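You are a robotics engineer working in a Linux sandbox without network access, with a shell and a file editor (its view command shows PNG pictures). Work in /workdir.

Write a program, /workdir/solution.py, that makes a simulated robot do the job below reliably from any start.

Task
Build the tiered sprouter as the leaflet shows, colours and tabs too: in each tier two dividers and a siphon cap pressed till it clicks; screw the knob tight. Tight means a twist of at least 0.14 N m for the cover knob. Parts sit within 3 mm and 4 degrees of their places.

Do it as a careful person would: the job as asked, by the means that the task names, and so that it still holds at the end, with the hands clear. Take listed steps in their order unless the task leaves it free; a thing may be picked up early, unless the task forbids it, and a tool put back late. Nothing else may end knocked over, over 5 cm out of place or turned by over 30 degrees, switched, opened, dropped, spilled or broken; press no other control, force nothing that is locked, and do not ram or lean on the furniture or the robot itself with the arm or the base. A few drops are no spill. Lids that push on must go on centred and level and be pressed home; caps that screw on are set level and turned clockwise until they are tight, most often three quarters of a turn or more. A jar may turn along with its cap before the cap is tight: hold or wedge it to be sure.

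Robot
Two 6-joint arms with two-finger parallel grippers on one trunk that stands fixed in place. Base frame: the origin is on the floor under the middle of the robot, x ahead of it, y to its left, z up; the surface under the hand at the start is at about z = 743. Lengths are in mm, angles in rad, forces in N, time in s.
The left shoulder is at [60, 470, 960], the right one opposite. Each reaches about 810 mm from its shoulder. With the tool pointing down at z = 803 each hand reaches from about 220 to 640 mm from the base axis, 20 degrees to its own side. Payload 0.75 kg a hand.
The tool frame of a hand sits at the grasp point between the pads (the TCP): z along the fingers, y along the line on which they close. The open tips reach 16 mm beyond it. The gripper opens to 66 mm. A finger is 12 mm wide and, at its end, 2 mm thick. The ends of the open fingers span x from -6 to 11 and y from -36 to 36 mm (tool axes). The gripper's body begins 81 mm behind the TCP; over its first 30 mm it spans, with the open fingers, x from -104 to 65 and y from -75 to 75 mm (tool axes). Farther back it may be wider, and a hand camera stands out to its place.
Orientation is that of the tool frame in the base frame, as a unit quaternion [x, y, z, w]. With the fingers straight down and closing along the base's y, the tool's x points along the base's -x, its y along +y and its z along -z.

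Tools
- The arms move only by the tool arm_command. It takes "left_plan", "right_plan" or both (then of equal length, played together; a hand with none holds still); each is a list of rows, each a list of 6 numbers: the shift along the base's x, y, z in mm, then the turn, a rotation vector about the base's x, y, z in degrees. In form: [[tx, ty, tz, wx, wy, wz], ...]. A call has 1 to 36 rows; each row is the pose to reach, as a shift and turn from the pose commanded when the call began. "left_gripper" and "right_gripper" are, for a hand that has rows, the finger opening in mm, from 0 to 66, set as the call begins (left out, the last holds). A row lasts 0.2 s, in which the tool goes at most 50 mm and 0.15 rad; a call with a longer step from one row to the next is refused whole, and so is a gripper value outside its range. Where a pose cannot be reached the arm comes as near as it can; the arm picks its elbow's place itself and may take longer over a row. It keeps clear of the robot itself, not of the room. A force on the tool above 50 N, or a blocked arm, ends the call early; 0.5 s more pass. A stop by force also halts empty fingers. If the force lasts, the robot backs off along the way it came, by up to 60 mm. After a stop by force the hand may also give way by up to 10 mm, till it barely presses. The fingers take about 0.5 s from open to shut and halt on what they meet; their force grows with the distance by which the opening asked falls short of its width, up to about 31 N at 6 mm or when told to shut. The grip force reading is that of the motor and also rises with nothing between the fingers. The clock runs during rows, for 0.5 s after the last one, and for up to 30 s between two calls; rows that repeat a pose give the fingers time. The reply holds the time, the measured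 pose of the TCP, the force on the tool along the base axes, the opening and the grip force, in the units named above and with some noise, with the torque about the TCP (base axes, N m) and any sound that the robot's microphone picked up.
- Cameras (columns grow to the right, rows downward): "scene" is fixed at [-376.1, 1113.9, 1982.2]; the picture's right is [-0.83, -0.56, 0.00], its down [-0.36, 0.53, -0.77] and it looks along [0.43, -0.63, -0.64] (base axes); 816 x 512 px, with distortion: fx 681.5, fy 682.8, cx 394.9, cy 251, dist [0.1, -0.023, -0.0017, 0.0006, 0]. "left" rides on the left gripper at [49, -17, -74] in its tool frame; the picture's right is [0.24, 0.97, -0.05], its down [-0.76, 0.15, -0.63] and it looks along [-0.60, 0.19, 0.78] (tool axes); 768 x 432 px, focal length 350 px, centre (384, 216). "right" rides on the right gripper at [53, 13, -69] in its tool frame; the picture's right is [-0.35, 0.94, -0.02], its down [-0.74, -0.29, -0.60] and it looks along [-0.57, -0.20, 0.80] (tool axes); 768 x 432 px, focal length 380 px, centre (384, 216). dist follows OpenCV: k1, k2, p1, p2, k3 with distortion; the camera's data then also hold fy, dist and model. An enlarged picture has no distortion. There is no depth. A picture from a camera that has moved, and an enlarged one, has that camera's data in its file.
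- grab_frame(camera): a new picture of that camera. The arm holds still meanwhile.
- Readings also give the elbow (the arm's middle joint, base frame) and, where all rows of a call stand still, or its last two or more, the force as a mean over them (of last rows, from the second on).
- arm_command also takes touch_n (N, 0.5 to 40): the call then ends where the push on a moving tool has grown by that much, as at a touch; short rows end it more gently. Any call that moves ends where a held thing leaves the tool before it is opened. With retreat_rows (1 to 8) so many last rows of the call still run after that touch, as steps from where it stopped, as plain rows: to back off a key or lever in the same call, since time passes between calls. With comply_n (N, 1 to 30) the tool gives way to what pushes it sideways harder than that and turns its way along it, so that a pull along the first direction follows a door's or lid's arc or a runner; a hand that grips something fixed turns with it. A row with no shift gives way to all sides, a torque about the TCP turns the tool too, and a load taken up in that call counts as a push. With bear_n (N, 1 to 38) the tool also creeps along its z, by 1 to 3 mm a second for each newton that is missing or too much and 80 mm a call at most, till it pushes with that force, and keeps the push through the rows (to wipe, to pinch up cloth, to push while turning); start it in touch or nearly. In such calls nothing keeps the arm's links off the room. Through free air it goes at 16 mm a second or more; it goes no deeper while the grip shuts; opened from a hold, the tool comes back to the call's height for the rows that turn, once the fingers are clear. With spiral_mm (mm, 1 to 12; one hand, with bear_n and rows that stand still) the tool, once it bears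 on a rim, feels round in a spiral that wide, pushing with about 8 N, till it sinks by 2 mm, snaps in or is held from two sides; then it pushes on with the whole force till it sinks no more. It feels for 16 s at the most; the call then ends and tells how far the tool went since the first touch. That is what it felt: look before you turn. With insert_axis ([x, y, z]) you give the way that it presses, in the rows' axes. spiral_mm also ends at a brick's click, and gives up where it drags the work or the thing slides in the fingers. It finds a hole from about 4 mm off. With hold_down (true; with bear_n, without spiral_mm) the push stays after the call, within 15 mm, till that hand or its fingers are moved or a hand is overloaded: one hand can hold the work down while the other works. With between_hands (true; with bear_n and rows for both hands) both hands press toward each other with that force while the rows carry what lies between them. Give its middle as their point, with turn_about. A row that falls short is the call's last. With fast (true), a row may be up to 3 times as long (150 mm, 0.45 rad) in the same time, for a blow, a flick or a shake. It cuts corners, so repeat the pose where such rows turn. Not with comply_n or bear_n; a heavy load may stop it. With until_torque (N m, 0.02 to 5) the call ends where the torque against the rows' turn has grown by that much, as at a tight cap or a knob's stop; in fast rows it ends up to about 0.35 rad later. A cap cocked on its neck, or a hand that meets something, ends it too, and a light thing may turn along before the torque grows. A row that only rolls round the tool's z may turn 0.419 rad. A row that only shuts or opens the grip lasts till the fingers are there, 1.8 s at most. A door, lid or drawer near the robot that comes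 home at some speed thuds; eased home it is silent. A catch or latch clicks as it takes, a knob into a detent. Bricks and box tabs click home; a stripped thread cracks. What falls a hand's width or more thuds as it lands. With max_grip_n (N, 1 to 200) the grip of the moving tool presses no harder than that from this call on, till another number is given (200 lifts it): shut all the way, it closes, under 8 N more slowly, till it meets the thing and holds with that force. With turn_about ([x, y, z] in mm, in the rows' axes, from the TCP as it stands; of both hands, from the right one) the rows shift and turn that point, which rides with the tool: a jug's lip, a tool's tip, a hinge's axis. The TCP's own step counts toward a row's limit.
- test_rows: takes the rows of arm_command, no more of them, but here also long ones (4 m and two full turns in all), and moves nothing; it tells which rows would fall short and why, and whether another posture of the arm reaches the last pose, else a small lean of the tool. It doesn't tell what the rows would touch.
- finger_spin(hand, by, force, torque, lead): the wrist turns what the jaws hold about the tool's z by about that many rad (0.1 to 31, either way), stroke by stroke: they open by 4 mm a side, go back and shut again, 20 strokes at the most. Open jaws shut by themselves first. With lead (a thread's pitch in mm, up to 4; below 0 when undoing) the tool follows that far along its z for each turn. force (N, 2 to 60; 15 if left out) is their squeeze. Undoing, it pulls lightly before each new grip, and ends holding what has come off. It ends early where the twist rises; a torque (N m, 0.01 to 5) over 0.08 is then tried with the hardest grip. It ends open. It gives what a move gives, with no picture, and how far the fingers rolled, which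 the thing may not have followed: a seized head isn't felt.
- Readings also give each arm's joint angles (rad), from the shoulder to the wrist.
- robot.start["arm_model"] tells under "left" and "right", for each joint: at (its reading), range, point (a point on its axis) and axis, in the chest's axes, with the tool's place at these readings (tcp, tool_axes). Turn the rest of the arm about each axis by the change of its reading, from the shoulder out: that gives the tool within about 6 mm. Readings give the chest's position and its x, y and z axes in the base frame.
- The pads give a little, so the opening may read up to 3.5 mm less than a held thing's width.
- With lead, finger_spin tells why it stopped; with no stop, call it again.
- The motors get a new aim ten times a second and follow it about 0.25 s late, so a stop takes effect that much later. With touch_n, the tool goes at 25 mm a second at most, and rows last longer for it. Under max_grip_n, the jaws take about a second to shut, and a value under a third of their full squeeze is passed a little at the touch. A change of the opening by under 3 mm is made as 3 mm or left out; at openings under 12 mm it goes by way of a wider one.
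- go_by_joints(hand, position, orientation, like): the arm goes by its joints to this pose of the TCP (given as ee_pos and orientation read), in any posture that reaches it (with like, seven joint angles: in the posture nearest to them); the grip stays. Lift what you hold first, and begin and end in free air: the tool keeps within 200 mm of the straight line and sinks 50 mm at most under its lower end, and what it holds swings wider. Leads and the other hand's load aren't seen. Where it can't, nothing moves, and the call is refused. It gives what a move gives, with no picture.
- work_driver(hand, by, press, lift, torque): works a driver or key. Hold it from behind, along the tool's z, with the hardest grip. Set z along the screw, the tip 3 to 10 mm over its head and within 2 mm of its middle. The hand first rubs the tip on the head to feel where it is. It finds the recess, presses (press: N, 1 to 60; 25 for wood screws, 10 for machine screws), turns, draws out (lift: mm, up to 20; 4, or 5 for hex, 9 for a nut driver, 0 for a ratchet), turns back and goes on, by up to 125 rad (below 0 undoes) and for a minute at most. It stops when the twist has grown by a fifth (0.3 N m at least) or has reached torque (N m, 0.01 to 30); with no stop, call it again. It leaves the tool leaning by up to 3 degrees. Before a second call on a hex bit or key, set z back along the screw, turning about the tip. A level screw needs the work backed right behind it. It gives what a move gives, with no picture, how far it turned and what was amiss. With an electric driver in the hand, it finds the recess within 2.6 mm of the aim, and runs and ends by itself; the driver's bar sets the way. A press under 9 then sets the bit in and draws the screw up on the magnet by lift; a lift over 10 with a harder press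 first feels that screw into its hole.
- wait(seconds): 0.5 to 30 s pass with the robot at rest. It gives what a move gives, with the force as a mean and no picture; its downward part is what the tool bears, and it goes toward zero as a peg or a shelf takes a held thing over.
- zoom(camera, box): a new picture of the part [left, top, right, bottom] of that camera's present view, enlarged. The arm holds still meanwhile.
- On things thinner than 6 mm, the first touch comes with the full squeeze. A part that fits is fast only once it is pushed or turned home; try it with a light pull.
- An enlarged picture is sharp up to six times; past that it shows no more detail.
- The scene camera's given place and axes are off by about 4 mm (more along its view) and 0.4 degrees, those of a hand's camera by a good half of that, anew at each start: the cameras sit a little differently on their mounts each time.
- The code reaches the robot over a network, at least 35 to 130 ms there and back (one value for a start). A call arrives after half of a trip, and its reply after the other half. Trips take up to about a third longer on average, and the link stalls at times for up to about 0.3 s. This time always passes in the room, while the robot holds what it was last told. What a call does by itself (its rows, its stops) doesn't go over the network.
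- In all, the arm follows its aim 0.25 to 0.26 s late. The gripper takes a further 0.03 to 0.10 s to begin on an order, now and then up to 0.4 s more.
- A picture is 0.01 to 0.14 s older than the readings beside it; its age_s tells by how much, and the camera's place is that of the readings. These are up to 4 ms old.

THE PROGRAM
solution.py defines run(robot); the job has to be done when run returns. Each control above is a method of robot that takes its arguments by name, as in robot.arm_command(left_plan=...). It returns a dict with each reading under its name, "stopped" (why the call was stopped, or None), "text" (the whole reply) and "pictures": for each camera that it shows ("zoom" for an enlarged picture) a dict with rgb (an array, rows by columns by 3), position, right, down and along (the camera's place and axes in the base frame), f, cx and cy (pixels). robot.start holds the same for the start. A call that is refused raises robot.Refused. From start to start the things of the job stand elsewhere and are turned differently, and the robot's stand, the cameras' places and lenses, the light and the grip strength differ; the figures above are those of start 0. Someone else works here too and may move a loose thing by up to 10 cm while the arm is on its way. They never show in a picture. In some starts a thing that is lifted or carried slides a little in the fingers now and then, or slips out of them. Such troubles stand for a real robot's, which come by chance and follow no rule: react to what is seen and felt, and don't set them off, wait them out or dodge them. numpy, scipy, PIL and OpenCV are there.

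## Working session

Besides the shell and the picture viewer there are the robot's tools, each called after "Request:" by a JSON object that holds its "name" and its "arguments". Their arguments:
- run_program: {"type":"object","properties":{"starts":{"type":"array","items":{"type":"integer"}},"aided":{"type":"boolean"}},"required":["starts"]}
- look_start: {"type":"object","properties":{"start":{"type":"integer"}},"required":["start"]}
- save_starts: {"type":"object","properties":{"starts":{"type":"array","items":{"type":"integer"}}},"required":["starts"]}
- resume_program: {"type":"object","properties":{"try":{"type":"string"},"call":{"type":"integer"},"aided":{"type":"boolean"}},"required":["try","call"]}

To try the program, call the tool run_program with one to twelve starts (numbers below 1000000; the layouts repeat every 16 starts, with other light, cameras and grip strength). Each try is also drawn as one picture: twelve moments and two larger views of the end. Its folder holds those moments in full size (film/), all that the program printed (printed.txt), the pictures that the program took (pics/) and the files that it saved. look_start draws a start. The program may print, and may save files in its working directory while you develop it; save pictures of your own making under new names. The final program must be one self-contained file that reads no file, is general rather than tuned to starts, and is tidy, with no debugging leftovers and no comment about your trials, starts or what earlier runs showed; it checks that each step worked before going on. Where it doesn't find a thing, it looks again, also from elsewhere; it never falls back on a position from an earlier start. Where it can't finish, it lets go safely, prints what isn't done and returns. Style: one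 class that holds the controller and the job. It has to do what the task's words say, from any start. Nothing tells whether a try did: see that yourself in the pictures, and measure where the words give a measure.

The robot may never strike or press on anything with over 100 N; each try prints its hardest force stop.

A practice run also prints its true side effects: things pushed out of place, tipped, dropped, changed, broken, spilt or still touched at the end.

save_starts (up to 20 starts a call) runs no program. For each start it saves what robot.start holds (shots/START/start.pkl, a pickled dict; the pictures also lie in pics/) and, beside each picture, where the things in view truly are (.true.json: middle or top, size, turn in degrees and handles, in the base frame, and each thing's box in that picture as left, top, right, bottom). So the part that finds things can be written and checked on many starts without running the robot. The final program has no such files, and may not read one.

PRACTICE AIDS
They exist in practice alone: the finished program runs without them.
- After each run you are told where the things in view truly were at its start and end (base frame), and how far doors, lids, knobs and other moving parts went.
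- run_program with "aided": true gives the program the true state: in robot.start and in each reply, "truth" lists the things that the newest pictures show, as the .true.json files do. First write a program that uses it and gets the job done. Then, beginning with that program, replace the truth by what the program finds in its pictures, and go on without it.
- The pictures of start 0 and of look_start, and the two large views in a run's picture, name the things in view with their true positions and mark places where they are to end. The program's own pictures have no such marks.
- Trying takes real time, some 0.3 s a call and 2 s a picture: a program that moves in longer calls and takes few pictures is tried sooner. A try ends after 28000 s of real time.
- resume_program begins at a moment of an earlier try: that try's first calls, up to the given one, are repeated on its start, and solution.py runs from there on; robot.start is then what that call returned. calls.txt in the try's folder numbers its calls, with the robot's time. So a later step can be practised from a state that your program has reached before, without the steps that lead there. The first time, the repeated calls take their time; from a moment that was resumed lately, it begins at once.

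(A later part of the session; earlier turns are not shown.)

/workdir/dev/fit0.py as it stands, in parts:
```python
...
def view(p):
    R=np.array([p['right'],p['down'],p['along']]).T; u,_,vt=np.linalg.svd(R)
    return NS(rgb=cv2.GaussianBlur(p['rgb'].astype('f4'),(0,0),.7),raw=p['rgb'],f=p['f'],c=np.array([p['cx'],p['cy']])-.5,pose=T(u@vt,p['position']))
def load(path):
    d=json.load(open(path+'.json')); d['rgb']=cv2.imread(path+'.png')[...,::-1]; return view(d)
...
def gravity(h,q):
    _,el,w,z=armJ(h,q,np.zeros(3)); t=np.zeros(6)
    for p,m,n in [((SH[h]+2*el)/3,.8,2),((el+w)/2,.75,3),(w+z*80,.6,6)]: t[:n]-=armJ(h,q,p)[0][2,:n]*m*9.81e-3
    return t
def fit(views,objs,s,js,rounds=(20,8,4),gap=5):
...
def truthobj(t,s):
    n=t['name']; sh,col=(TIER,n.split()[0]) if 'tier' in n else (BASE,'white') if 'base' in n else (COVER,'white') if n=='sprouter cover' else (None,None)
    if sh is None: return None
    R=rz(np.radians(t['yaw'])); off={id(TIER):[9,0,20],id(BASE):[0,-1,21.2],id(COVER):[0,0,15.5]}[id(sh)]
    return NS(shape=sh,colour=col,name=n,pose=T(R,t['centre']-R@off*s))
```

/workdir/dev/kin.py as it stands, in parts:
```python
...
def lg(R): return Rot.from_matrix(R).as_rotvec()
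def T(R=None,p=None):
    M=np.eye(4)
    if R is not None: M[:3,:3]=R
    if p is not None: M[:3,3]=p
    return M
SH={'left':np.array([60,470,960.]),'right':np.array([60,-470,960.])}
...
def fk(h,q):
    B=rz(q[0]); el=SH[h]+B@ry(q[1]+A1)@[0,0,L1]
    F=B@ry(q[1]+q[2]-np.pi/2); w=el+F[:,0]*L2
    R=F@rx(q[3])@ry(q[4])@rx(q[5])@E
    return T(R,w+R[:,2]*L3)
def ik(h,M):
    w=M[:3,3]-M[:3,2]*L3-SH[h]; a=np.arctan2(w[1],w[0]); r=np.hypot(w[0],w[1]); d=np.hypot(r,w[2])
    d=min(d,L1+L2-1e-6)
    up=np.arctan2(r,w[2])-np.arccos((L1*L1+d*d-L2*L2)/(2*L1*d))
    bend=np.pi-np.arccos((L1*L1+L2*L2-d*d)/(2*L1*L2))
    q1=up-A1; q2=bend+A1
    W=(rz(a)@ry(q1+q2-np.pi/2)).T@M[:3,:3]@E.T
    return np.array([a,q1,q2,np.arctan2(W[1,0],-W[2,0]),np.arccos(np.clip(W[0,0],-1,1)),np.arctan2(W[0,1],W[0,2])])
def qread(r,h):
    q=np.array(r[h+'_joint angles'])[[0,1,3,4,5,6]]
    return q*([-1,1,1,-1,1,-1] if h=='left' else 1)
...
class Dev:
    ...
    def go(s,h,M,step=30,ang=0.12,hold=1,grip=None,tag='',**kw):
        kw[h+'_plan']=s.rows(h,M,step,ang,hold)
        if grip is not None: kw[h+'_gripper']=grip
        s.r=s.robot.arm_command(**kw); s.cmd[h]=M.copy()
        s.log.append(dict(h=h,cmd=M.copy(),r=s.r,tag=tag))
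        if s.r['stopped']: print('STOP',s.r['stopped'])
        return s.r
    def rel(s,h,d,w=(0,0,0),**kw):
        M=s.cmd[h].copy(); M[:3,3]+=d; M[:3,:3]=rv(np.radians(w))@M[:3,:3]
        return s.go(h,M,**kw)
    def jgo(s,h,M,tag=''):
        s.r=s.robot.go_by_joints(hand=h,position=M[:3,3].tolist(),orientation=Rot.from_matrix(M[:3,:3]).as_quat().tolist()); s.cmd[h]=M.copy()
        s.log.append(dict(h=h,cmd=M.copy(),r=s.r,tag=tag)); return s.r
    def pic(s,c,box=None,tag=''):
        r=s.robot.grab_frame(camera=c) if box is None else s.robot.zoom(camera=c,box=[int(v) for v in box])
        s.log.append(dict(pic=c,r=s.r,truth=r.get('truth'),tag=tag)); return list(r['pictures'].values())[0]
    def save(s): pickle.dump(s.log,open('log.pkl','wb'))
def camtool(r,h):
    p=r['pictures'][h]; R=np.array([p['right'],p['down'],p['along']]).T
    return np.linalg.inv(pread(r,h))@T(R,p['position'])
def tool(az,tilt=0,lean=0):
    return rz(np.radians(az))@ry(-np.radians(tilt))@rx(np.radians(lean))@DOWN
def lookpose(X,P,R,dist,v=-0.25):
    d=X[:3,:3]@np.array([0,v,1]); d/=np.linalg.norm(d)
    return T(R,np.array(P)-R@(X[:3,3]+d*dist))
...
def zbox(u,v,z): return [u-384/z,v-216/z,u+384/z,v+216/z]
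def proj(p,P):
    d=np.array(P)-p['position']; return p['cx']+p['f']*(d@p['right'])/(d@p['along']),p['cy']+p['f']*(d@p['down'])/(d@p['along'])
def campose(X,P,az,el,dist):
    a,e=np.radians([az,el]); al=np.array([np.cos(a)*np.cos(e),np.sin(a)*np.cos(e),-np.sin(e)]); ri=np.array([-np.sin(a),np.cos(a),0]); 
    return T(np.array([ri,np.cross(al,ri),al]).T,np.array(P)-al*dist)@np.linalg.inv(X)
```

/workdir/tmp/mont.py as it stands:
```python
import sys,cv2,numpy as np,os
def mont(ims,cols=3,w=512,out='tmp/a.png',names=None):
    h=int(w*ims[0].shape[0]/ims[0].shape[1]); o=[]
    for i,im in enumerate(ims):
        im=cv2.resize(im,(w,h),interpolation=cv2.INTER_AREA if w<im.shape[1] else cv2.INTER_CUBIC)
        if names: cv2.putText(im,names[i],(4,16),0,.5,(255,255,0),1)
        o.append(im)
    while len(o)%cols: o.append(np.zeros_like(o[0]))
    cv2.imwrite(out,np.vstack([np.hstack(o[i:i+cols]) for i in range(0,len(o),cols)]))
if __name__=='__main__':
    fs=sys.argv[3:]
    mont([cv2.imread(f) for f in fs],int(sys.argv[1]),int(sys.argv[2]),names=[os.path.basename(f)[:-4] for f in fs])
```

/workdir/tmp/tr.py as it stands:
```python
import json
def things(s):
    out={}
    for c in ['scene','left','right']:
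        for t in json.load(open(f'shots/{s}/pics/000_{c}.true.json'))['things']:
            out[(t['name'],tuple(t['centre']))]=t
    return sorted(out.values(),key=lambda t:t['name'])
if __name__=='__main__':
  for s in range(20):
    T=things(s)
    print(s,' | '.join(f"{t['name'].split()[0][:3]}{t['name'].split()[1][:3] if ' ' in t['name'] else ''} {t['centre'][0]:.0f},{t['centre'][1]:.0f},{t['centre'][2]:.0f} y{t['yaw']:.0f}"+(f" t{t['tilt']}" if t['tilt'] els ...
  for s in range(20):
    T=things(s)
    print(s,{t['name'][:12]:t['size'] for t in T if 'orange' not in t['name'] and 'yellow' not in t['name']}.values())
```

View /workdir/tmp/a.png

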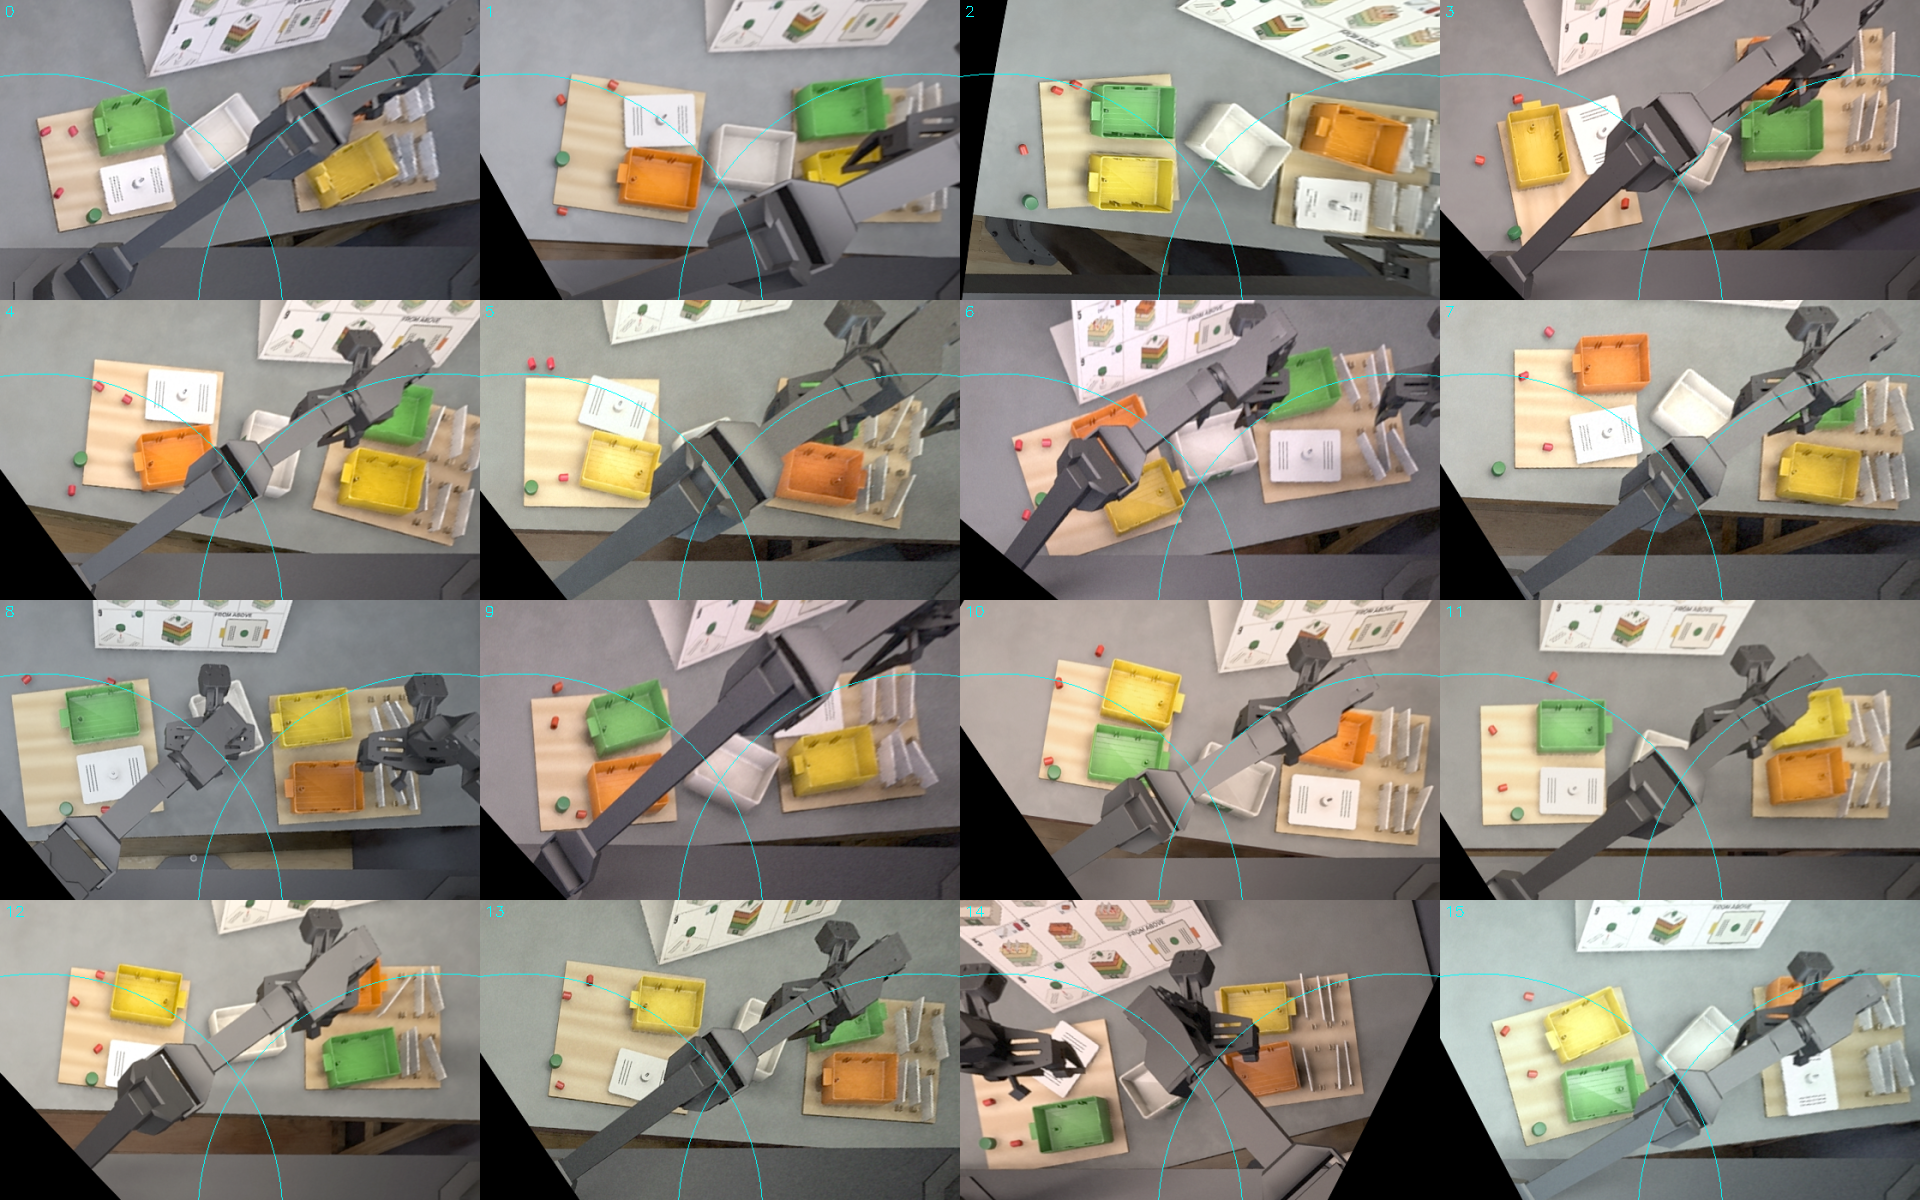

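```bash
cd /workdir; df -h . | tail -1; du -sh runs shots; python3 - <<'E'
import sys; sys.path[:0]=['tmp','dev']
from fit0 import *
r=pickle.load(open('shots/0/start.pkl','rb'))
m=r['arm_model']
for h in SH:
    print(h,[ (j['range']) for j in m[h]['joints']] if 'joints' in m[h] else m[h])
print({k:v for k,v in r['pictures']['left'].items() if k!='rgb'})
from tr import things
for s in (0,6,14): print([(t['name'],t['centre'],t['size'],t['yaw']) for t in things(s) if not any(k in t['name'] for k in ('tier','cap','bed','cover','base')) or 'board' in t['name']])
np.set_printoptions(precision=1,suppress=True,linewidth=200)
L=pickle.load(open('runs/005_start0/log.pkl','rb')); q0={}
for e in L[:60]:
    if 'h' in e:
        h=e['h']; q=qread(e['r'],h); c=ik(h,e['cmd']); 
        if h in q0: print(h[0],e['tag'],(q-q0[h])*1e3,(q-c)*1e3,gravity(h,q)[1:5])
        q0[h]=q
E
```

```text
/dev/vda        252G  1.8G   80G   3% /
136M	runs
165M	shots
left {'at': [0.93253, 0.42377, 0.00017, 1.19293, -0.00035, 1.54078, 0.93026], 'range': [[-3.05433, 3.05433], [-1.81514, 1.22173], [0.0, 0.0], [0.03491, 3.10669], [-3.05433, 3.05433], [-1.8326, 2.19911], [-3.05433, 3.05433]], 'point': [[60.0, 470.0, -48.1], [60.0, 470.0, 0.0], [60.0, 470.0, 0.0], [165.8, 327.3, 249.0], [284.9, 166.9, 239.8], [344.4, 86.7, 235.2], [343.4, 88.0, 130.5]], 'axis': [[0.0, 0.0, -1.0], [0.8031, 0.5958, 0.0], [0.0, 0.0, 0.0], [0.8031, 0.5958, 0.0], [-0.5952, 0.8023, 0.0458], [0.8031, 0.5958, 0.0003], [0.0093, -0.0129, 0.9999]], 'slides': [False, False, False, False, False, False, False], 'tcp': [342.6, 89.3, 35.5], 'tool_axes': [[-1.0, 0.0014, 0.0085], [0.0015, 0.9999, 0.0129], [-0.0085, 0.0129, -0.9999]]}
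right {'at': [0.57858, 0.21921, 0.0, 1.49016, -0.00017, 1.44705, 0.57456], 'range': [[-3.05433, 3.05433], [-1.81514, 1.22173], [0.0, 0.0], [0.03491, 3.10669], [-3.05433, 3.05433], [-1.8326, 2.19911], [-3.05433, 3.05433]], 'point': [[60.0, -470.0, -48.0], [60.0, -470.0, 0.0], [60.0, -470.0, 0.0], [163.3, -402.5, 279.9], [329.1, -294.2, 252.3], [412.1, -240.1, 238.4], [410.8, -240.9, 133.7]], 'axis': [[0.0, 0.0, 1.0], [-0.5468, 0.8373, 0.0], [0.0, 0.0, 0.0], [-0.5468, 0.8373, 0.0], [0.8292, 0.5416, -0.1381], [-0.5468, 0.8372, -0.0002], [-0.0123, -0.0082, -0.9999]], 'slides': [False, False, False, False, False, False, False], 'tcp': [409.7, -241.7, 38.7], 'tool_axes': [[-0.9999, -0.0032, 0.0115], [-0.0033, 1.0, -0.0082], [-0.0115, -0.0082, -0.9999]]}
{'position': array([ 294. ,   71.8, 1071.8]), 'right': array([-0.2361,  0.9694,  0.0677]), 'down': array([0.7679, 0.1435, 0.6243]), 'along': array([ 0.5955,  0.1993, -0.7783]), 'f': 350.4, 'cx': 384.0, 'cy': 216.0, 'age_s': 0.023}
[('divider board', [467.0, -269.0, 753.0], [321.0, 291.0, 19.0], -81.0)]
[('divider board', [508.0, -304.0, 751.0], [345.0, 313.0, 20.0], -81.0)]
[('divider board', [468.0, -211.0, 746.0], [311.0, 282.0, 18.0], -82.0)]
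r jgo [ 248.  356. -205.   -2. -147.  246.] [-1.6  0.8 22.8 -2.  -1.2 -7.6] [ 6.7  2.7  0.  -0. ]
r zero [ 0.  2. -1.  0.  0.  0.] [-1.6  2.8 21.8 -2.  -1.2 -7.6] [ 6.7  2.7  0.  -0. ]
r step01 [ 0.  1. -4.  0.  0.  0.] [-0.2  1.3 22.1 -2.  -3.  -6.2] [ 6.7  2.7  0.  -0. ]
r step01 [ 0.  4. -3.  0.  0.  0.] [ 1.3  2.9 23.3 -2.  -4.8 -4.7] [ 6.7  2.7  0.  -0. ]
r step01 [ 0.  2. -6.  0. -2.  0.] [ 2.8  2.4 21.6 -2.  -8.6 -3.2] [ 6.7  2.7  0.  -0. ]
r step01 [ 0.  3. -5.  0.  0.  0.] [  4.2   3.   20.9  -2.  -10.5  -1.8] [ 6.7  2.7  0.  -0. ]
r step01 [-2.  2. -5.  0.  4.  0.] [ 3.7  2.5 20.3 -2.  -8.3 -0.3] [ 6.7  2.7  0.  -0. ]
r step01 [-2.  3. -2.  0.  0. -1.] [  3.1   3.   22.6  -2.  -10.2   0.1] [ 6.8  2.7  0.  -0. ]
r step01 [-2.  6. -9.  0.  3. -2.] [ 2.5  6.5 18.  -2.  -9.  -0.5] [ 6.8  2.8  0.  -0. ]
r step01 [-1.  1. -3.  0.  2.  0.] [ 3.   4.9 19.4 -2.  -8.9  1. ] [ 6.8  2.8  0.  -0. ]
r step01 [-2.  2. -5.  0.  3. -2.] [ 2.4  4.4 18.8 -2.  -7.8  0.4] [ 6.8  2.8  0.  -0. ]
r step01 [-2.  2. -4.  0.  0. -2.] [ 1.8  3.9 19.3 -2.  -9.7 -0.2] [ 6.8  2.8  0.  -0. ]
r step0-1 [0. 0. 0. 0. 0. 0.] [ 0.4  6.4 14.8 -2.  -7.8 -1.6] [ 6.8  2.8  0.  -0. ]
r step0-1 [0. 0. 0. 0. 0. 0.] [-1.   8.9 10.4 -2.  -5.9 -3. ] [ 6.8  2.8  0.  -0. ]
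r step0-1 [0. 0. 0. 0. 0. 0.] [-2.5 11.5  6.  -2.  -4.  -4.5] [ 6.8  2.8  0.  -0. ]
r step0-1 [2. 0. 0. 0. 0. 0.] [-1.9 14.   1.6 -2.  -2.2 -5.9] [ 6.8  2.8  0.  -0. ]
r step0-1 [ 0.  0.  5.  0. -1.  0.] [-3.3 16.5  2.3 -2.  -1.3 -7.3] [ 6.8  2.8  0.  -0. ]
r step0-1 [ 2.  0.  2.  0. -2.  0.] [-2.8 19.  -0.1 -2.  -1.5 -8.8] [ 6.8  2.8  0.  -0. ]
r step0-1 [ 3.  0.  7.  0. -2.  4.] [-1.2 21.4  2.6 -2.  -1.6 -6.2] [ 6.8  2.7  0.  -0. ]
r step0-1 [ 0.  0.  5.  0. -3.  0.] [-2.7 23.9  3.3 -2.  -2.8 -7.7] [ 6.8  2.7  0.  -0. ]
r step0-1 [2. 0. 4. 0. 0. 2.] [-2.2 26.3  3.1 -2.  -1.  -7.2] [ 6.8  2.7  0.  -0. ]
r step0-1 [ 2.  0.  3.  0. -2.  1.] [-1.6 28.8  1.8 -2.  -1.2 -7.6] [ 6.8  2.7  0.  -0. ]
r step11 [0. 0. 0. 0. 0. 0.] [-3.  26.1  6.4 -2.  -3.2 -9. ] [ 6.8  2.7  0.  -0. ]
r step11 [1. 0. 0. 0. 0. 2.] [-3.3 23.5 11.1 -2.  -5.1 -8.3] [ 6.8  2.7  0.  -0. ]
r step11 [2. 0. 0. 0. 0. 2.] [-2.6 20.8 15.7 -2.  -7.1 -7.6] [ 6.8  2.7  0.  -0. ]
r step11 [0. 0. 0. 0. 0. 0.] [-4.  18.1 20.4 -2.  -9.1 -9. ] [ 6.8  2.7  0.  -0. ]
r step11 [ 4.  0. -3.  0.  0.  3.] [ -1.3  15.4  22.1  -2.  -11.1  -7.3] [ 6.8  2.7  0.  -0. ]
r step11 [ 0.  0. -4.  0.  2.  0.] [ -2.6  12.7  22.9  -2.  -11.1  -8.6] [ 6.8  2.7  0.  -0. ]
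r step11 [ 1.  0. -5.  0.  2.  2.] [ -3.    9.9  22.7  -2.  -11.2  -8. ] [ 6.8  2.7  0.  -0. ]
r step11 [ 0.  0. -7.  0.  3.  2.] [ -4.3   7.2  20.4  -2.  -10.2  -7.3] [ 6.8  2.8  0.  -0. ]
r step11 [ 4.  0. -3.  0.  2.  2.] [ -1.6   4.4  22.3  -2.  -10.3  -6.6] [ 6.8  2.8  0.  -0. ]
r step11 [ 0.  3. -9.  0.  3.  0.] [-2.9  4.7 18.1 -2.  -9.4 -7.9] [ 6.8  2.8  0.  -0. ]
r step1-1 [0. 0. 0. 0. 0. 0.] [-1.6  7.4 13.3 -2.  -7.3 -6.6] [ 6.8  2.8  0.  -0. ]
r step1-1 [0. 0. 0. 0. 0. 0.] [-0.3 10.2  8.4 -2.  -5.2 -5.3] [ 6.8  2.8  0.  -0. ]
r step1-1 [ 0.  0.  2.  0. -2.  0.] [ 1.  12.9  5.7 -2.  -5.2 -4. ] [ 6.8  2.8  0.  -0. ]
r step1-1 [0. 0. 3. 0. 0. 0.] [ 2.4 15.7  3.9 -2.  -3.1 -2.6] [ 6.8  2.8  0.  -0. ]
r step1-1 [ 0.  0.  4.  0. -1.  0.] [ 3.7 18.4  3.1 -2.  -2.1 -1.3] [ 6.8  2.7  0.  -0. ]
r step1-1 [-2.  0.  0.  0.  0.  0.] [ 3.  21.1 -1.6 -2.  -0.1  0. ] [ 6.8  2.7  0.  -0. ]
r step1-1 [ 0.  0.  7.  0. -4.  0.] [ 4.4 23.8  0.7 -2.  -2.1  1.4] [ 6.8  2.7  0.  -0. ]
r step1-1 [-3.  0.  5.  0. -1. -4.] [ 2.7 26.5  1.1 -2.  -1.1 -1.3] [ 6.8  2.7  0.  -0. ]
r step1-1 [ 0.  0.  5.  0. -2.  0.] [ 4.  29.1  1.4 -2.  -1.2  0. ] [ 6.8  2.7  0.  -0. ]
r step1-1 [-2.  0.  5.  0. -4. -2.] [ 3.4 31.8  1.8 -2.  -3.2 -0.6] [ 6.8  2.7  0.  -0. ]
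r step21 [0. 0. 0. 0. 0. 0.] [ 3.4 32.8  3.6 -2.  -5.9 -0.6] [ 6.8  2.7  0.  -0. ]
r step21 [-2.  0.  0.  0.  0. -1.] [ 1.4 33.7  5.3 -2.  -8.7 -1.6] [ 6.8  2.7  0.  -0. ]
r step21 [0. 0. 0. 0. 4. 0.] [ 1.4 34.7  7.1 -2.  -7.4 -1.6] [ 6.8  2.7  0.  -0. ]
r step21 [0. 0. 0. 0. 3. 0.] [ 1.4 35.7  8.9 -2.  -7.2 -1.6] [ 6.8  2.7  0.  -0. ]
r step21 [0. 0. 0. 0. 4. 0.] [ 1.4 36.6 10.7 -2.  -5.9 -1.6] [ 6.8  2.7  0.  -0. ]
r step21 [0. 0. 0. 0. 1. 0.] [ 1.4 37.5 12.5 -2.  -7.7 -1.6] [ 6.8  2.7  0.  -0. ]
r step21 [0. 0. 0. 0. 4. 0.] [ 1.4 38.5 14.4 -2.  -6.4 -1.6] [ 6.8  2.7  0.  -0. ]
r step21 [0. 0. 0. 0. 2. 0.] [ 1.4 39.4 16.2 -2.  -7.2 -1.6] [ 6.8  2.7  0.  -0. ]
r step21 [0. 0. 0. 0. 1. 0.] [ 1.4 40.3 18.1 -2.  -9.  -1.6] [ 6.8  2.7  0.  -0. ]
r step21 [ 0.  0. -5.  0.  6.  0.] [ 1.4 41.2 14.9 -2.  -5.7 -1.6] [ 6.8  2.7  0.  -0. ]
r step2-1 [0. 0. 0. 0. 0. 0.] [ 1.4 40.3 13.1 -2.  -3.  -1.6] [ 6.8  2.7  0.  -0. ]
r step2-1 [0. 0. 0. 0. 0. 0.] [ 1.4 39.4 11.2 -2.  -0.2 -1.6] [ 6.8  2.7  0.  -0. ]
r step2-1 [ 0.  0.  0.  0. -6.  0.] [ 1.4 38.5  9.4 -2.  -3.4 -1.6] [ 6.8  2.7  0.  -0. ]
r step2-1 [0. 0. 0. 0. 0. 0.] [ 1.4 37.5  7.5 -2.  -0.7 -1.6] [ 6.8  2.7  0.  -0. ]
r step2-1 [ 0.  0.  0.  0. -5.  0.] [ 1.4 36.6  5.7 -2.  -2.9 -1.6] [ 6.8  2.7  0.  -0. ]
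r step2-1 [ 0.  0.  0.  0. -3.  0.] [ 1.4 35.7  3.9 -2.  -3.2 -1.6] [ 6.8  2.7  0.  -0. ]
r step2-1 [ 0.  0.  0.  0. -2.  0.] [ 1.4 34.7  2.1 -2.  -2.4 -1.6] [ 6.8  2.7  0.  -0. ]
```

```bash
cd /workdir; cat dev/kin.py > solution.py; cat >> solution.py <<'E'
inv=np.linalg.inv
def camera(p):
    R=np.array([p['right'],p['down'],p['along']]).T; u,_,vt=np.linalg.svd(R); return T(u@vt,p['position'])
def run(robot):
    d=Dev(robot); X={h:camtool(robot.start,h) for h in SH}
    tr={t['name']:t for t in robot.start['truth']}
    first=abs(robot.start['left_ee_pos'][0]-342.7)<1
    if first:
        P=np.array([380,-130,1000.])
        d.jgo('left',campose(X['left'],P+[0,0,50],-62,8,290))
        for az,g in ((-62,66),(28,66),(28,0),(118,16),(118,66),(73,66)):
            d.jgo('right',T(tool(az),P)); d.rel('right',[0,0,0],grip=g,hold=4)
            p=d.pic('left',tag=f'grip {az} {g}'); u,v=proj(p,np.array(d.r['right_ee_pos'])+[0,0,30]); d.pic('left',zbox(u,v,2.6),tag='zoom')
    # motion test over the cover
    c=np.array(tr['sprouter cover']['centre']); h='left' if c[1]>0 else 'right'; o='right' if h=='left' else 'left'
    d.jgo(o,T(tool(0),SH[o]+[330,0,60]))
    az=np.degrees(np.arctan2(*(c-SH[h])[1::-1]))
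    M=lookpose(X[h],c,tool(az),230,-.05); d.jgo(h,M); cq=ik(h,M); q0=cq.copy()
    for j,a in enumerate([.02,.05,.04,.04,.04,.06]):
        for k in (1,0,-1,0):
            cq=q0.copy(); cq[j]+=a*k
            d.go(h,fk(h,cq),step=12,hold=1,tag=f'hy {j} {k}'); d.pic(h,zbox(384,200,1.7),tag=f'hy {j} {k}')
    for k in range(3):
        d.r=robot.wait(seconds=3); d.log.append(dict(h=h,cmd=d.cmd[h],r=d.r,tag='wait'))
    # bands over the workspace
    for h in SH:
      d.jgo(h,T(tool(0),SH[h]+[330,0,60]))
      for r,z in ((200,-40),(350,-40),(480,-40),(570,-40),(450,120)):
        M=T(tool(0),SH[h]+[r,0,z]); d.jgo(h,M,tag='j'); q0=ik(h,M)
        for k,n in ((-.07,1),(0,1),(-.07,0),(0,0)):
            d.go(h,fk(h,q0+k),step=12,hold=n,tag=f'band {k}'); 
            if n==0: d.go(h,d.cmd[h],hold=2,tag='again')
    d.save()
E
```

```text
(no output)
```

Request:
{"name": "run_program", "arguments": {"starts": [0,1,2,13], "aided": true}}

```text
start 0: the program ran to its end; ended at 184 s after 150 calls; force stops 0; side effects: none; picture: runs/010_start0/film.png
truly, at the start (base frame, mm): sprouter base middle [462.0, 69.0, 765.0], turned 125.0 degrees; green tier middle [489.0, 279.0, 772.0], turned 101.0 degrees; bed divider middle [414.0, -337.0, 764.0], turned 106.0 degrees; bed divider middle [419.0, -367.0, 764.0], turned 97.0 degrees; yellow tier middle [376.0, -219.0, 772.0], turned 115.0 degrees; bed divider middle [417.0, -414.0, 764.0], turned 99.0 degrees; bed divider middle [555.0, -330.0, 764.0], turned 99.0 degrees; orange tier middle [534.0, -190.0, 772.0], turned -73.0 degrees; bed divider middle [554.0, -377.0, 764.0], turned 105.0 degrees; bed divider middle [570.0, -402.0, 764.0], turned 101.0 degrees; sprouter cover middle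 [358.0, 253.0, 767.0], turned -78.0 degrees; siphon cap middle [483.0, 399.0, 760.0], turned -14.0 degrees; siphon cap middle [481.0, 463.0, 760.0], turned 129.0 degrees; siphon cap middle [340.0, 431.0, 760.0], turned -74.0 degrees; cover knob middle [285.0, 352.0, 761.0], turned -162.0 degrees; divider board middle [467.0, -269.0, 753.0], turned -81.0 degrees
truly, at the end (base frame, mm): sprouter base middle [462.0, 69.0, 765.0], turned 125.0 degrees; green tier middle [489.0, 279.0, 772.0], turned 101.0 degrees; bed divider middle [414.0, -337.0, 764.0], turned 106.0 degrees; bed divider middle [419.0, -367.0, 764.0], turned 97.0 degrees; yellow tier middle [376.0, -219.0, 772.0], turned 115.0 degrees; bed divider middle [417.0, -414.0, 764.0], turned 99.0 degrees; bed divider middle [555.0, -330.0, 764.0], turned 99.0 degrees; orange tier middle [534.0, -190.0, 772.0], turned -73.0 degrees; bed divider middle [554.0, -377.0, 764.0], turned 105.0 degrees; bed divider middle [570.0, -402.0, 764.0], turned 101.0 degrees; sprouter cover middle [358.0, 253.0, 767.0], turned -78.0 degrees; siphon cap middle [483.0, 399.0, 760.0], turned -14.0 degrees; siphon cap middle [481.0, 463.0, 760.0], turned 129.0 degrees; siphon cap middle [340.0, 431.0, 760.0], turned -74.0 degrees; cover knob middle [285.0, 352.0, 761.0], turned -162.0 degrees; siphon board middle [413.0, 315.0, 748.0], turned -79.0 degrees

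start 1: the program ran to its end; ended at 164 s after 125 calls; force stops 0; side effects: none; picture: runs/010_start1/film.png
truly, at the start (base frame, mm): sprouter base middle [415.0, -53.0, 753.0], turned 83.0 degrees; green tier middle [520.0, -262.0, 761.0], turned -85.0 degrees; bed divider middle [350.0, -413.0, 752.0], turned 71.0 degrees; bed divider middle [343.0, -463.0, 752.0], turned -95.0 degrees; yellow tier middle [370.0, -260.0, 761.0], turned 99.0 degrees; bed divider middle [350.0, -488.0, 752.0], turned 90.0 degrees; bed divider middle [493.0, -406.0, 752.0], turned 81.0 degrees; orange tier middle [365.0, 166.0, 760.0], turned 81.0 degrees; bed divider middle [526.0, -433.0, 752.0], turned 87.0 degrees; bed divider middle [523.0, -475.0, 752.0], turned 93.0 degrees; sprouter cover middle [507.0, 146.0, 755.0], turned -89.0 degrees; siphon cap middle [591.0, 253.0, 747.0], turned -144.0 degrees; siphon cap middle [563.0, 370.0, 739.0], turned -150.0 degrees; siphon cap middle [304.0, 371.0, 739.0], turned 166.0 degrees; cover knob middle [420.0, 372.0, 749.0], turned -33.0 degrees; divider board middle [428.0, -344.0, 741.0], turned -90.0 degrees
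truly, at the end (base frame, mm): sprouter base middle [415.0, -53.0, 753.0], turned 83.0 degrees; green tier middle [520.0, -262.0, 761.0], turned -85.0 degrees; bed divider middle [350.0, -413.0, 752.0], turned 71.0 degrees; bed divider middle [343.0, -463.0, 752.0], turned -95.0 degrees; yellow tier middle [370.0, -260.0, 761.0], turned 99.0 degrees; bed divider middle [350.0, -488.0, 752.0], turned 90.0 degrees; bed divider middle [493.0, -406.0, 752.0], turned 81.0 degrees; orange tier middle [365.0, 166.0, 760.0], turned 81.0 degrees; bed divider middle [526.0, -433.0, 752.0], turned 87.0 degrees; bed divider middle [523.0, -475.0, 752.0], turned 93.0 degrees; sprouter cover middle [507.0, 146.0, 755.0], turned -89.0 degrees; siphon cap middle [591.0, 253.0, 747.0], turned -144.0 degrees; siphon cap middle [563.0, 370.0, 739.0], turned -150.0 degrees; siphon cap middle [304.0, 371.0, 739.0], turned 166.0 degrees; cover knob middle [420.0, 372.0, 749.0], turned -33.0 degrees; divider board middle [428.0, -344.0, 741.0], turned -90.0 degrees

start 2: the program ran to its end; ended at 163 s after 125 calls; force stops 0; side effects: none; picture: runs/010_start2/film.png
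truly, at the start (base frame, mm): sprouter base middle [470.0, -48.0, 771.0], turned -127.0 degrees; green tier middle [545.0, 202.0, 778.0], turned 89.0 degrees; bed divider middle [338.0, -382.0, 770.0], turned 85.0 degrees; bed divider middle [329.0, -436.0, 770.0], turned 83.0 degrees; yellow tier middle [389.0, 207.0, 778.0], turned 88.0 degrees; bed divider middle [333.0, -472.0, 770.0], turned -117.0 degrees; bed divider middle [466.0, -419.0, 770.0], turned 93.0 degrees; orange tier middle [491.0, -285.0, 779.0], turned 73.0 degrees; bed divider middle [479.0, -454.0, 770.0], turned 83.0 degrees; bed divider middle [464.0, -505.0, 770.0], turned 85.0 degrees; sprouter cover middle [336.0, -271.0, 774.0], turned 85.0 degrees; siphon cap middle [604.0, 308.0, 765.0], turned -30.0 degrees; siphon cap middle [591.0, 350.0, 765.0], turned -24.0 degrees; siphon cap middle [455.0, 422.0, 758.0], turned -71.0 degrees; cover knob middle [335.0, 407.0, 759.0], turned -142.0 degrees; divider board middle [417.0, -341.0, 759.0], turned -97.0 degrees
truly, at the end (base frame, mm): sprouter base middle [470.0, -48.0, 771.0], turned -127.0 degrees; green tier middle [545.0, 202.0, 778.0], turned 89.0 degrees; bed divider middle [338.0, -382.0, 770.0], turned 85.0 degrees; bed divider middle [329.0, -436.0, 770.0], turned 83.0 degrees; yellow tier middle [389.0, 207.0, 778.0], turned 88.0 degrees; bed divider middle [333.0, -472.0, 770.0], turned -117.0 degrees; bed divider middle [466.0, -419.0, 770.0], turned 93.0 degrees; orange tier middle [491.0, -285.0, 779.0], turned 73.0 degrees; bed divider middle [479.0, -454.0, 770.0], turned 83.0 degrees; bed divider middle [464.0, -505.0, 770.0], turned 85.0 degrees; sprouter cover middle [336.0, -271.0, 774.0], turned 85.0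 degrees; siphon cap middle [604.0, 308.0, 765.0], turned -30.0 degrees; siphon cap middle [591.0, 350.0, 765.0], turned -24.0 degrees; siphon cap middle [455.0, 422.0, 758.0], turned -71.0 degrees; cover knob middle [335.0, 407.0, 759.0], turned -142.0 degrees; divider board middle [417.0, -341.0, 759.0], turned -97.0 degrees

start 13: the program ran to its end; ended at 159 s after 125 calls; force stops 0; side effects: none; picture: runs/010_start13/film.png
truly, at the start (base frame, mm): sprouter base middle [445.0, -65.0, 759.0], turned -22.0 degrees; green tier middle [486.0, -264.0, 766.0], turned -79.0 degrees; bed divider middle [350.0, -395.0, 758.0], turned 86.0 degrees; bed divider middle [348.0, -425.0, 758.0], turned 93.0 degrees; yellow tier middle [520.0, 150.0, 767.0], turned 83.0 degrees; bed divider middle [313.0, -455.0, 758.0], turned 92.0 degrees; bed divider middle [464.0, -397.0, 758.0], turned 96.0 degrees; orange tier middle [353.0, -283.0, 766.0], turned 89.0 degrees; bed divider middle [489.0, -427.0, 758.0], turned 82.0 degrees; bed divider middle [451.0, -484.0, 758.0], turned 99.0 degrees; sprouter cover middle [364.0, 189.0, 762.0], turned 74.0 degrees; siphon cap middle [588.0, 313.0, 755.0], turned -179.0 degrees; siphon cap middle [553.0, 365.0, 755.0], turned 80.0 degrees; siphon cap middle [348.0, 381.0, 755.0], turned 63.0 degrees; cover knob middle [401.0, 392.0, 757.0], turned 21.0 degrees; siphon board middle [462.0, 224.0, 743.0], turned -98.0 degrees
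truly, at the end (base frame, mm): sprouter base middle [445.0, -65.0, 759.0], turned -22.0 degrees; green tier middle [486.0, -264.0, 766.0], turned -79.0 degrees; bed divider middle [350.0, -395.0, 758.0], turned 86.0 degrees; bed divider middle [348.0, -425.0, 758.0], turned 93.0 degrees; yellow tier middle [520.0, 150.0, 767.0], turned 83.0 degrees; bed divider middle [313.0, -455.0, 758.0], turned 92.0 degrees; bed divider middle [464.0, -397.0, 758.0], turned 96.0 degrees; orange tier middle [353.0, -283.0, 766.0], turned 89.0 degrees; bed divider middle [489.0, -427.0, 758.0], turned 82.0 degrees; bed divider middle [451.0, -484.0, 758.0], turned 99.0 degrees; sprouter cover middle [364.0, 189.0, 762.0], turned 74.0 degrees; siphon cap middle [588.0, 313.0, 755.0], turned -179.0 degrees; siphon cap middle [348.0, 381.0, 755.0], turned 63.0 degrees; cover knob middle [401.0, 392.0, 757.0], turned 21.0 degrees; divider board middle [411.0, -345.0, 748.0], turned -94.0 degrees; siphon board middle [462.0, 224.0, 743.0], turned -98.0 degrees
```

```bash
cd /workdir; python3 tmp/mont.py 3 640 $(ls runs/010_start0/pics/*.png | sed -n 4,15p)
```

```text
(no output)
```

View /workdir/tmp/a.png

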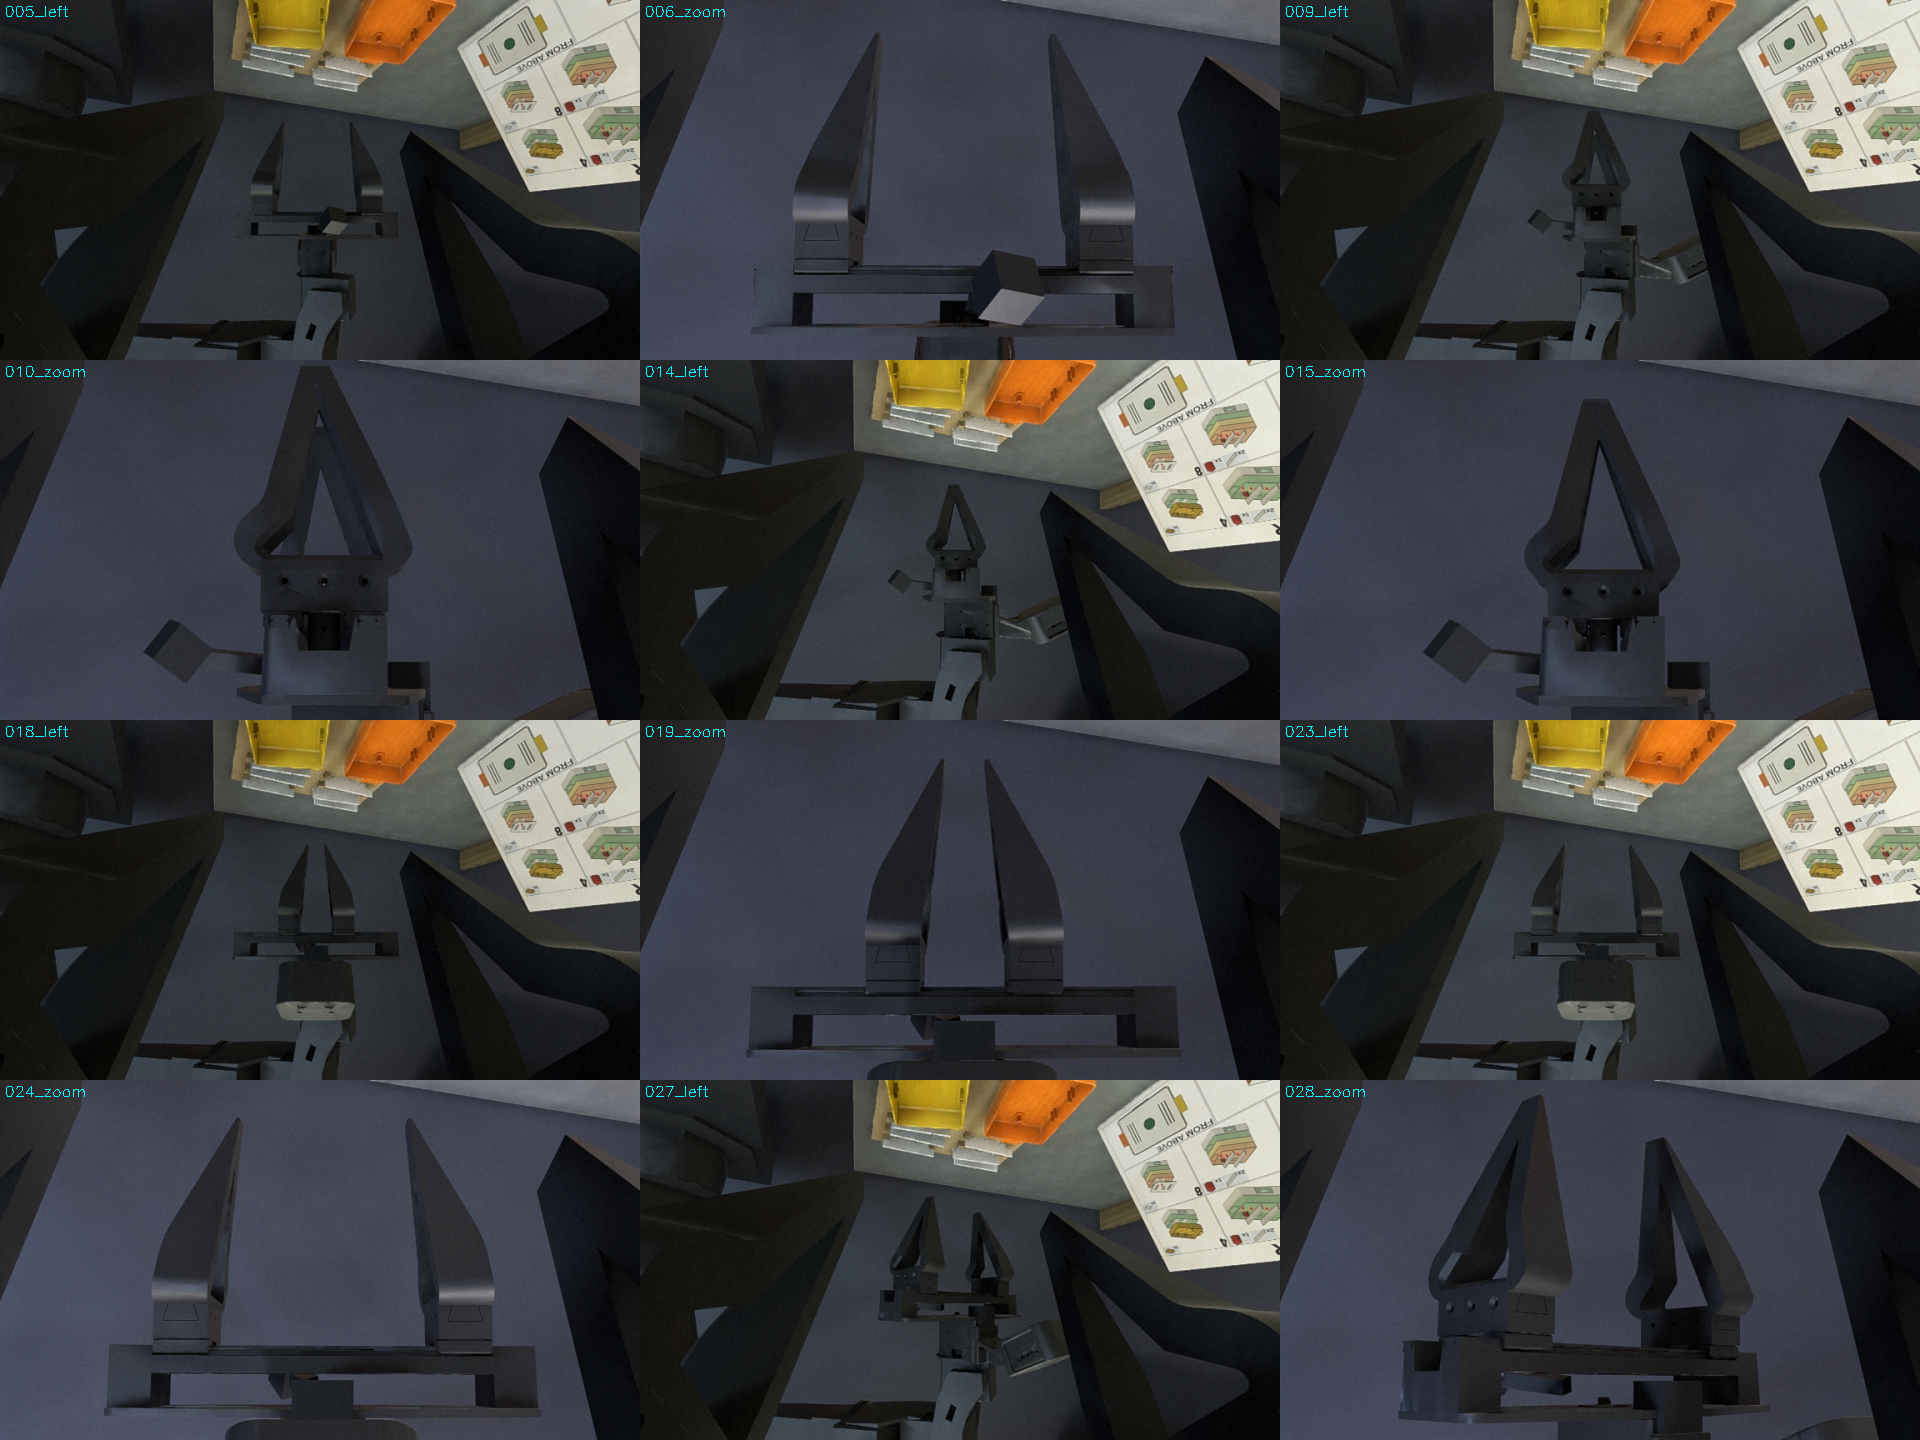

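```bash
cd /workdir; cat > tmp/hy.py <<'E'
import sys; sys.path[:0]=['tmp','dev']
from fit0 import *
np.set_printoptions(precision=1,suppress=True,linewidth=200)
SC=[1.0,1.075,1.054,1.047,1.047,1.03,1.079,1.012,1.037,1.033,1.035,.965,.97,.953,.972,1.03]
for st in (0,1,2,13):
    L=pickle.load(open(f'runs/010_start{st}/log.pkl','rb')); o=None; s=SC[st]; out=[]
    for e in L:
        if 'pic' in e and e['tag'].startswith('hy'):
            v=view(e['r']['pictures']['zoom'])
            first=o is None
            if first: o=truthobj([t for t in e['truth'] if t['name']=='sprouter cover'][0],s)
            v.J=np.zeros((6,6)); o.J=np.diag([20,20,20,.1,.1,.1])
            if first:
                best=[]; P0=o.pose.copy()
                for dx in (-16,-8,0,8,16):
                  for dy in (-16,-8,0,8,16):
                    o.pose=T(None,[dx,dy,0])@P0; _,ms,H=fit([v],[o],s,np.zeros(6),(30,12,4)); best.append((ms[0].w.sum(),o.pose))
                o.pose=max(best,key=lambda b:b[0])[1]
            _,ms,H=fit([v],[o],s,np.zeros(6),(12,6,4),3)
            if first: P0=o.pose.copy()
            out.append(np.r_[o.pose[:3,3]-P0[:3,3],lg(o.pose[:3,:3]@P0[:3,:3].T)*1e3])
    out=np.array(out).reshape(6,4,6); print(st,'support',ms[0].w.mean())
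    for j in range(6): print('  j',j,'hyst',(out[j,1]-out[j,3]).round(2).tolist(),'range',out[j,0]-out[j,2])
    print([e['r'][e['h']+'_ee_pos'] for e in L if e['tag']=='wait'])
    for h in SH:
        B=[e for e in L if e.get('h')==h and (e['tag'].startswith('band') or e['tag']=='again')]
        for i in range(0,len(B),6):
            E_=[(qread(e['r'],h)-ik(h,e['cmd']))*1e3 for e in B[i:i+6]]
            print(h[0],gravity(h,qread(B[i]['r'],h))[1:3],'hi',E_[0],'lo',E_[1],'settle',E_[3]-E_[2],E_[5]-E_[4])
E
python3 tmp/hy.py
```

```text
Traceback (most recent call last):
  File "/workdir/tmp/hy.py", line 9, in <module>
    v=view(e['r']['pictures']['zoom'])
           ~~~~~~~~~~~~~~~~~~^^^^^^^^
KeyError: 'zoom'
```

```bash
cd /workdir; python3 - <<'E'
import pickle
L=pickle.load(open('runs/010_start0/log.pkl','rb'))
for e in L:
    if 'pic' in e and e['tag'].startswith('hy'):
        print(e['r']['pictures'].keys(), e['r']['text'], [{k:(v if k!='rgb' else v.shape) for k,v in p.items()} for p in e['r']['pictures'].values()]); break
E
sed -i "s/e\['r'\]\['pictures'\]\['zoom'\]/list(e['r']['pictures'].values())[0]/" tmp/hy.py; python3 tmp/hy.py
```

```text
dict_keys([]) clock: 26.0
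left_ee_pos: [280.2, 284.0, 869.7]
left_orientation: [0.301, 0.954, 0.004, -0.008]
left_force: [3.9, -4.5, -1.6]
left_torque: [-0.04, 0.03, 0.0]
left_width: 66.0
left_grasp_force: 0.1
left_joint angles: [0.702, 0.002, 0.0, 2.257, 0.0, 0.902, 0.089]
left_elbow: [105.9, 430.9, 1260.2]
right_ee_pos: [391.3, -469.3, 1011.0]
right_orientation: [-0.001, 1.0, 0.0, -0.015]
right_force: [7.1, 0.3, 2.0]
right_torque: [0.03, 0.05, 0.02]
right_width: 65.7
right_grasp_force: 0.0
right_joint angles: [0.003, -0.058, 0.0, 1.803, 0.0, 1.426, 0.0]
right_elbow: [102.0, -470.0, 1263.0]
left joints allow a turn about the tool's z of: [3.142, -2.967]
chest position: [0.0, 0.0, 960.0]
chest axes: [[1.0, 0.0, 0.0], [0.0, 1.0, 0.0], [0.0, 0.0, 1.0]] []Traceback (most recent call last):
  File "/workdir/tmp/hy.py", line 9, in <module>
    v=view(list(e['r']['pictures'].values())[0])
           ~~~~~~~~~~~~~~~~~~~~~~~~~~~~~~~~~^^^
IndexError: list index out of range
```

```bash
cd /workdir; python3 - <<'E'
import pickle
L=pickle.load(open('runs/010_start1/log.pkl','rb'))
for e in L[:8]: print(e.keys(), e['tag'], list(e['r']['pictures'].keys()), e['r'].get('clock'))
E
ls runs/010_start1/pics | head -12; cat runs/010_start1/pics/004_zoom.json; head -8 runs/010_start1/calls.txt | cut -c1-150
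```

```text
dict_keys(['h', 'cmd', 'r', 'tag'])  [] 1.3
dict_keys(['h', 'cmd', 'r', 'tag'])  [] 3.1
dict_keys(['h', 'cmd', 'r', 'tag']) hy 0 1 [] 4.2
dict_keys(['pic', 'r', 'truth', 'tag']) hy 0 1 [] 4.2
dict_keys(['h', 'cmd', 'r', 'tag']) hy 0 0 [] 5.3
dict_keys(['pic', 'r', 'truth', 'tag']) hy 0 0 [] 5.3
dict_keys(['h', 'cmd', 'r', 'tag']) hy 0 -1 [] 6.4
dict_keys(['pic', 'r', 'truth', 'tag']) hy 0 -1 [] 6.4
000_left.json
000_left.png
000_right.json
000_right.png
000_scene.json
000_scene.png
004_zoom.json
004_zoom.png
007_zoom.json
007_zoom.png
009_zoom.json
009_zoom.png
{"position": [380.4, 211.0, 918.6], "right": [0.3736, 0.9276, -0.0018], "down": [0.7288, -0.2923, 0.6192], "along": [0.5739, -0.2326, -0.7852], "f": 610.9, "cx": 384.8, "cy": 244.0, "age_s": 0.024}1 1.3 s go_by_joints
2 3.1 s go_by_joints
3 4.2 s arm_command
4 4.3 s zoom
5 5.3 s arm_command
6 5.4 s zoom
7 6.4 s arm_command
8 6.5 s zoom
```

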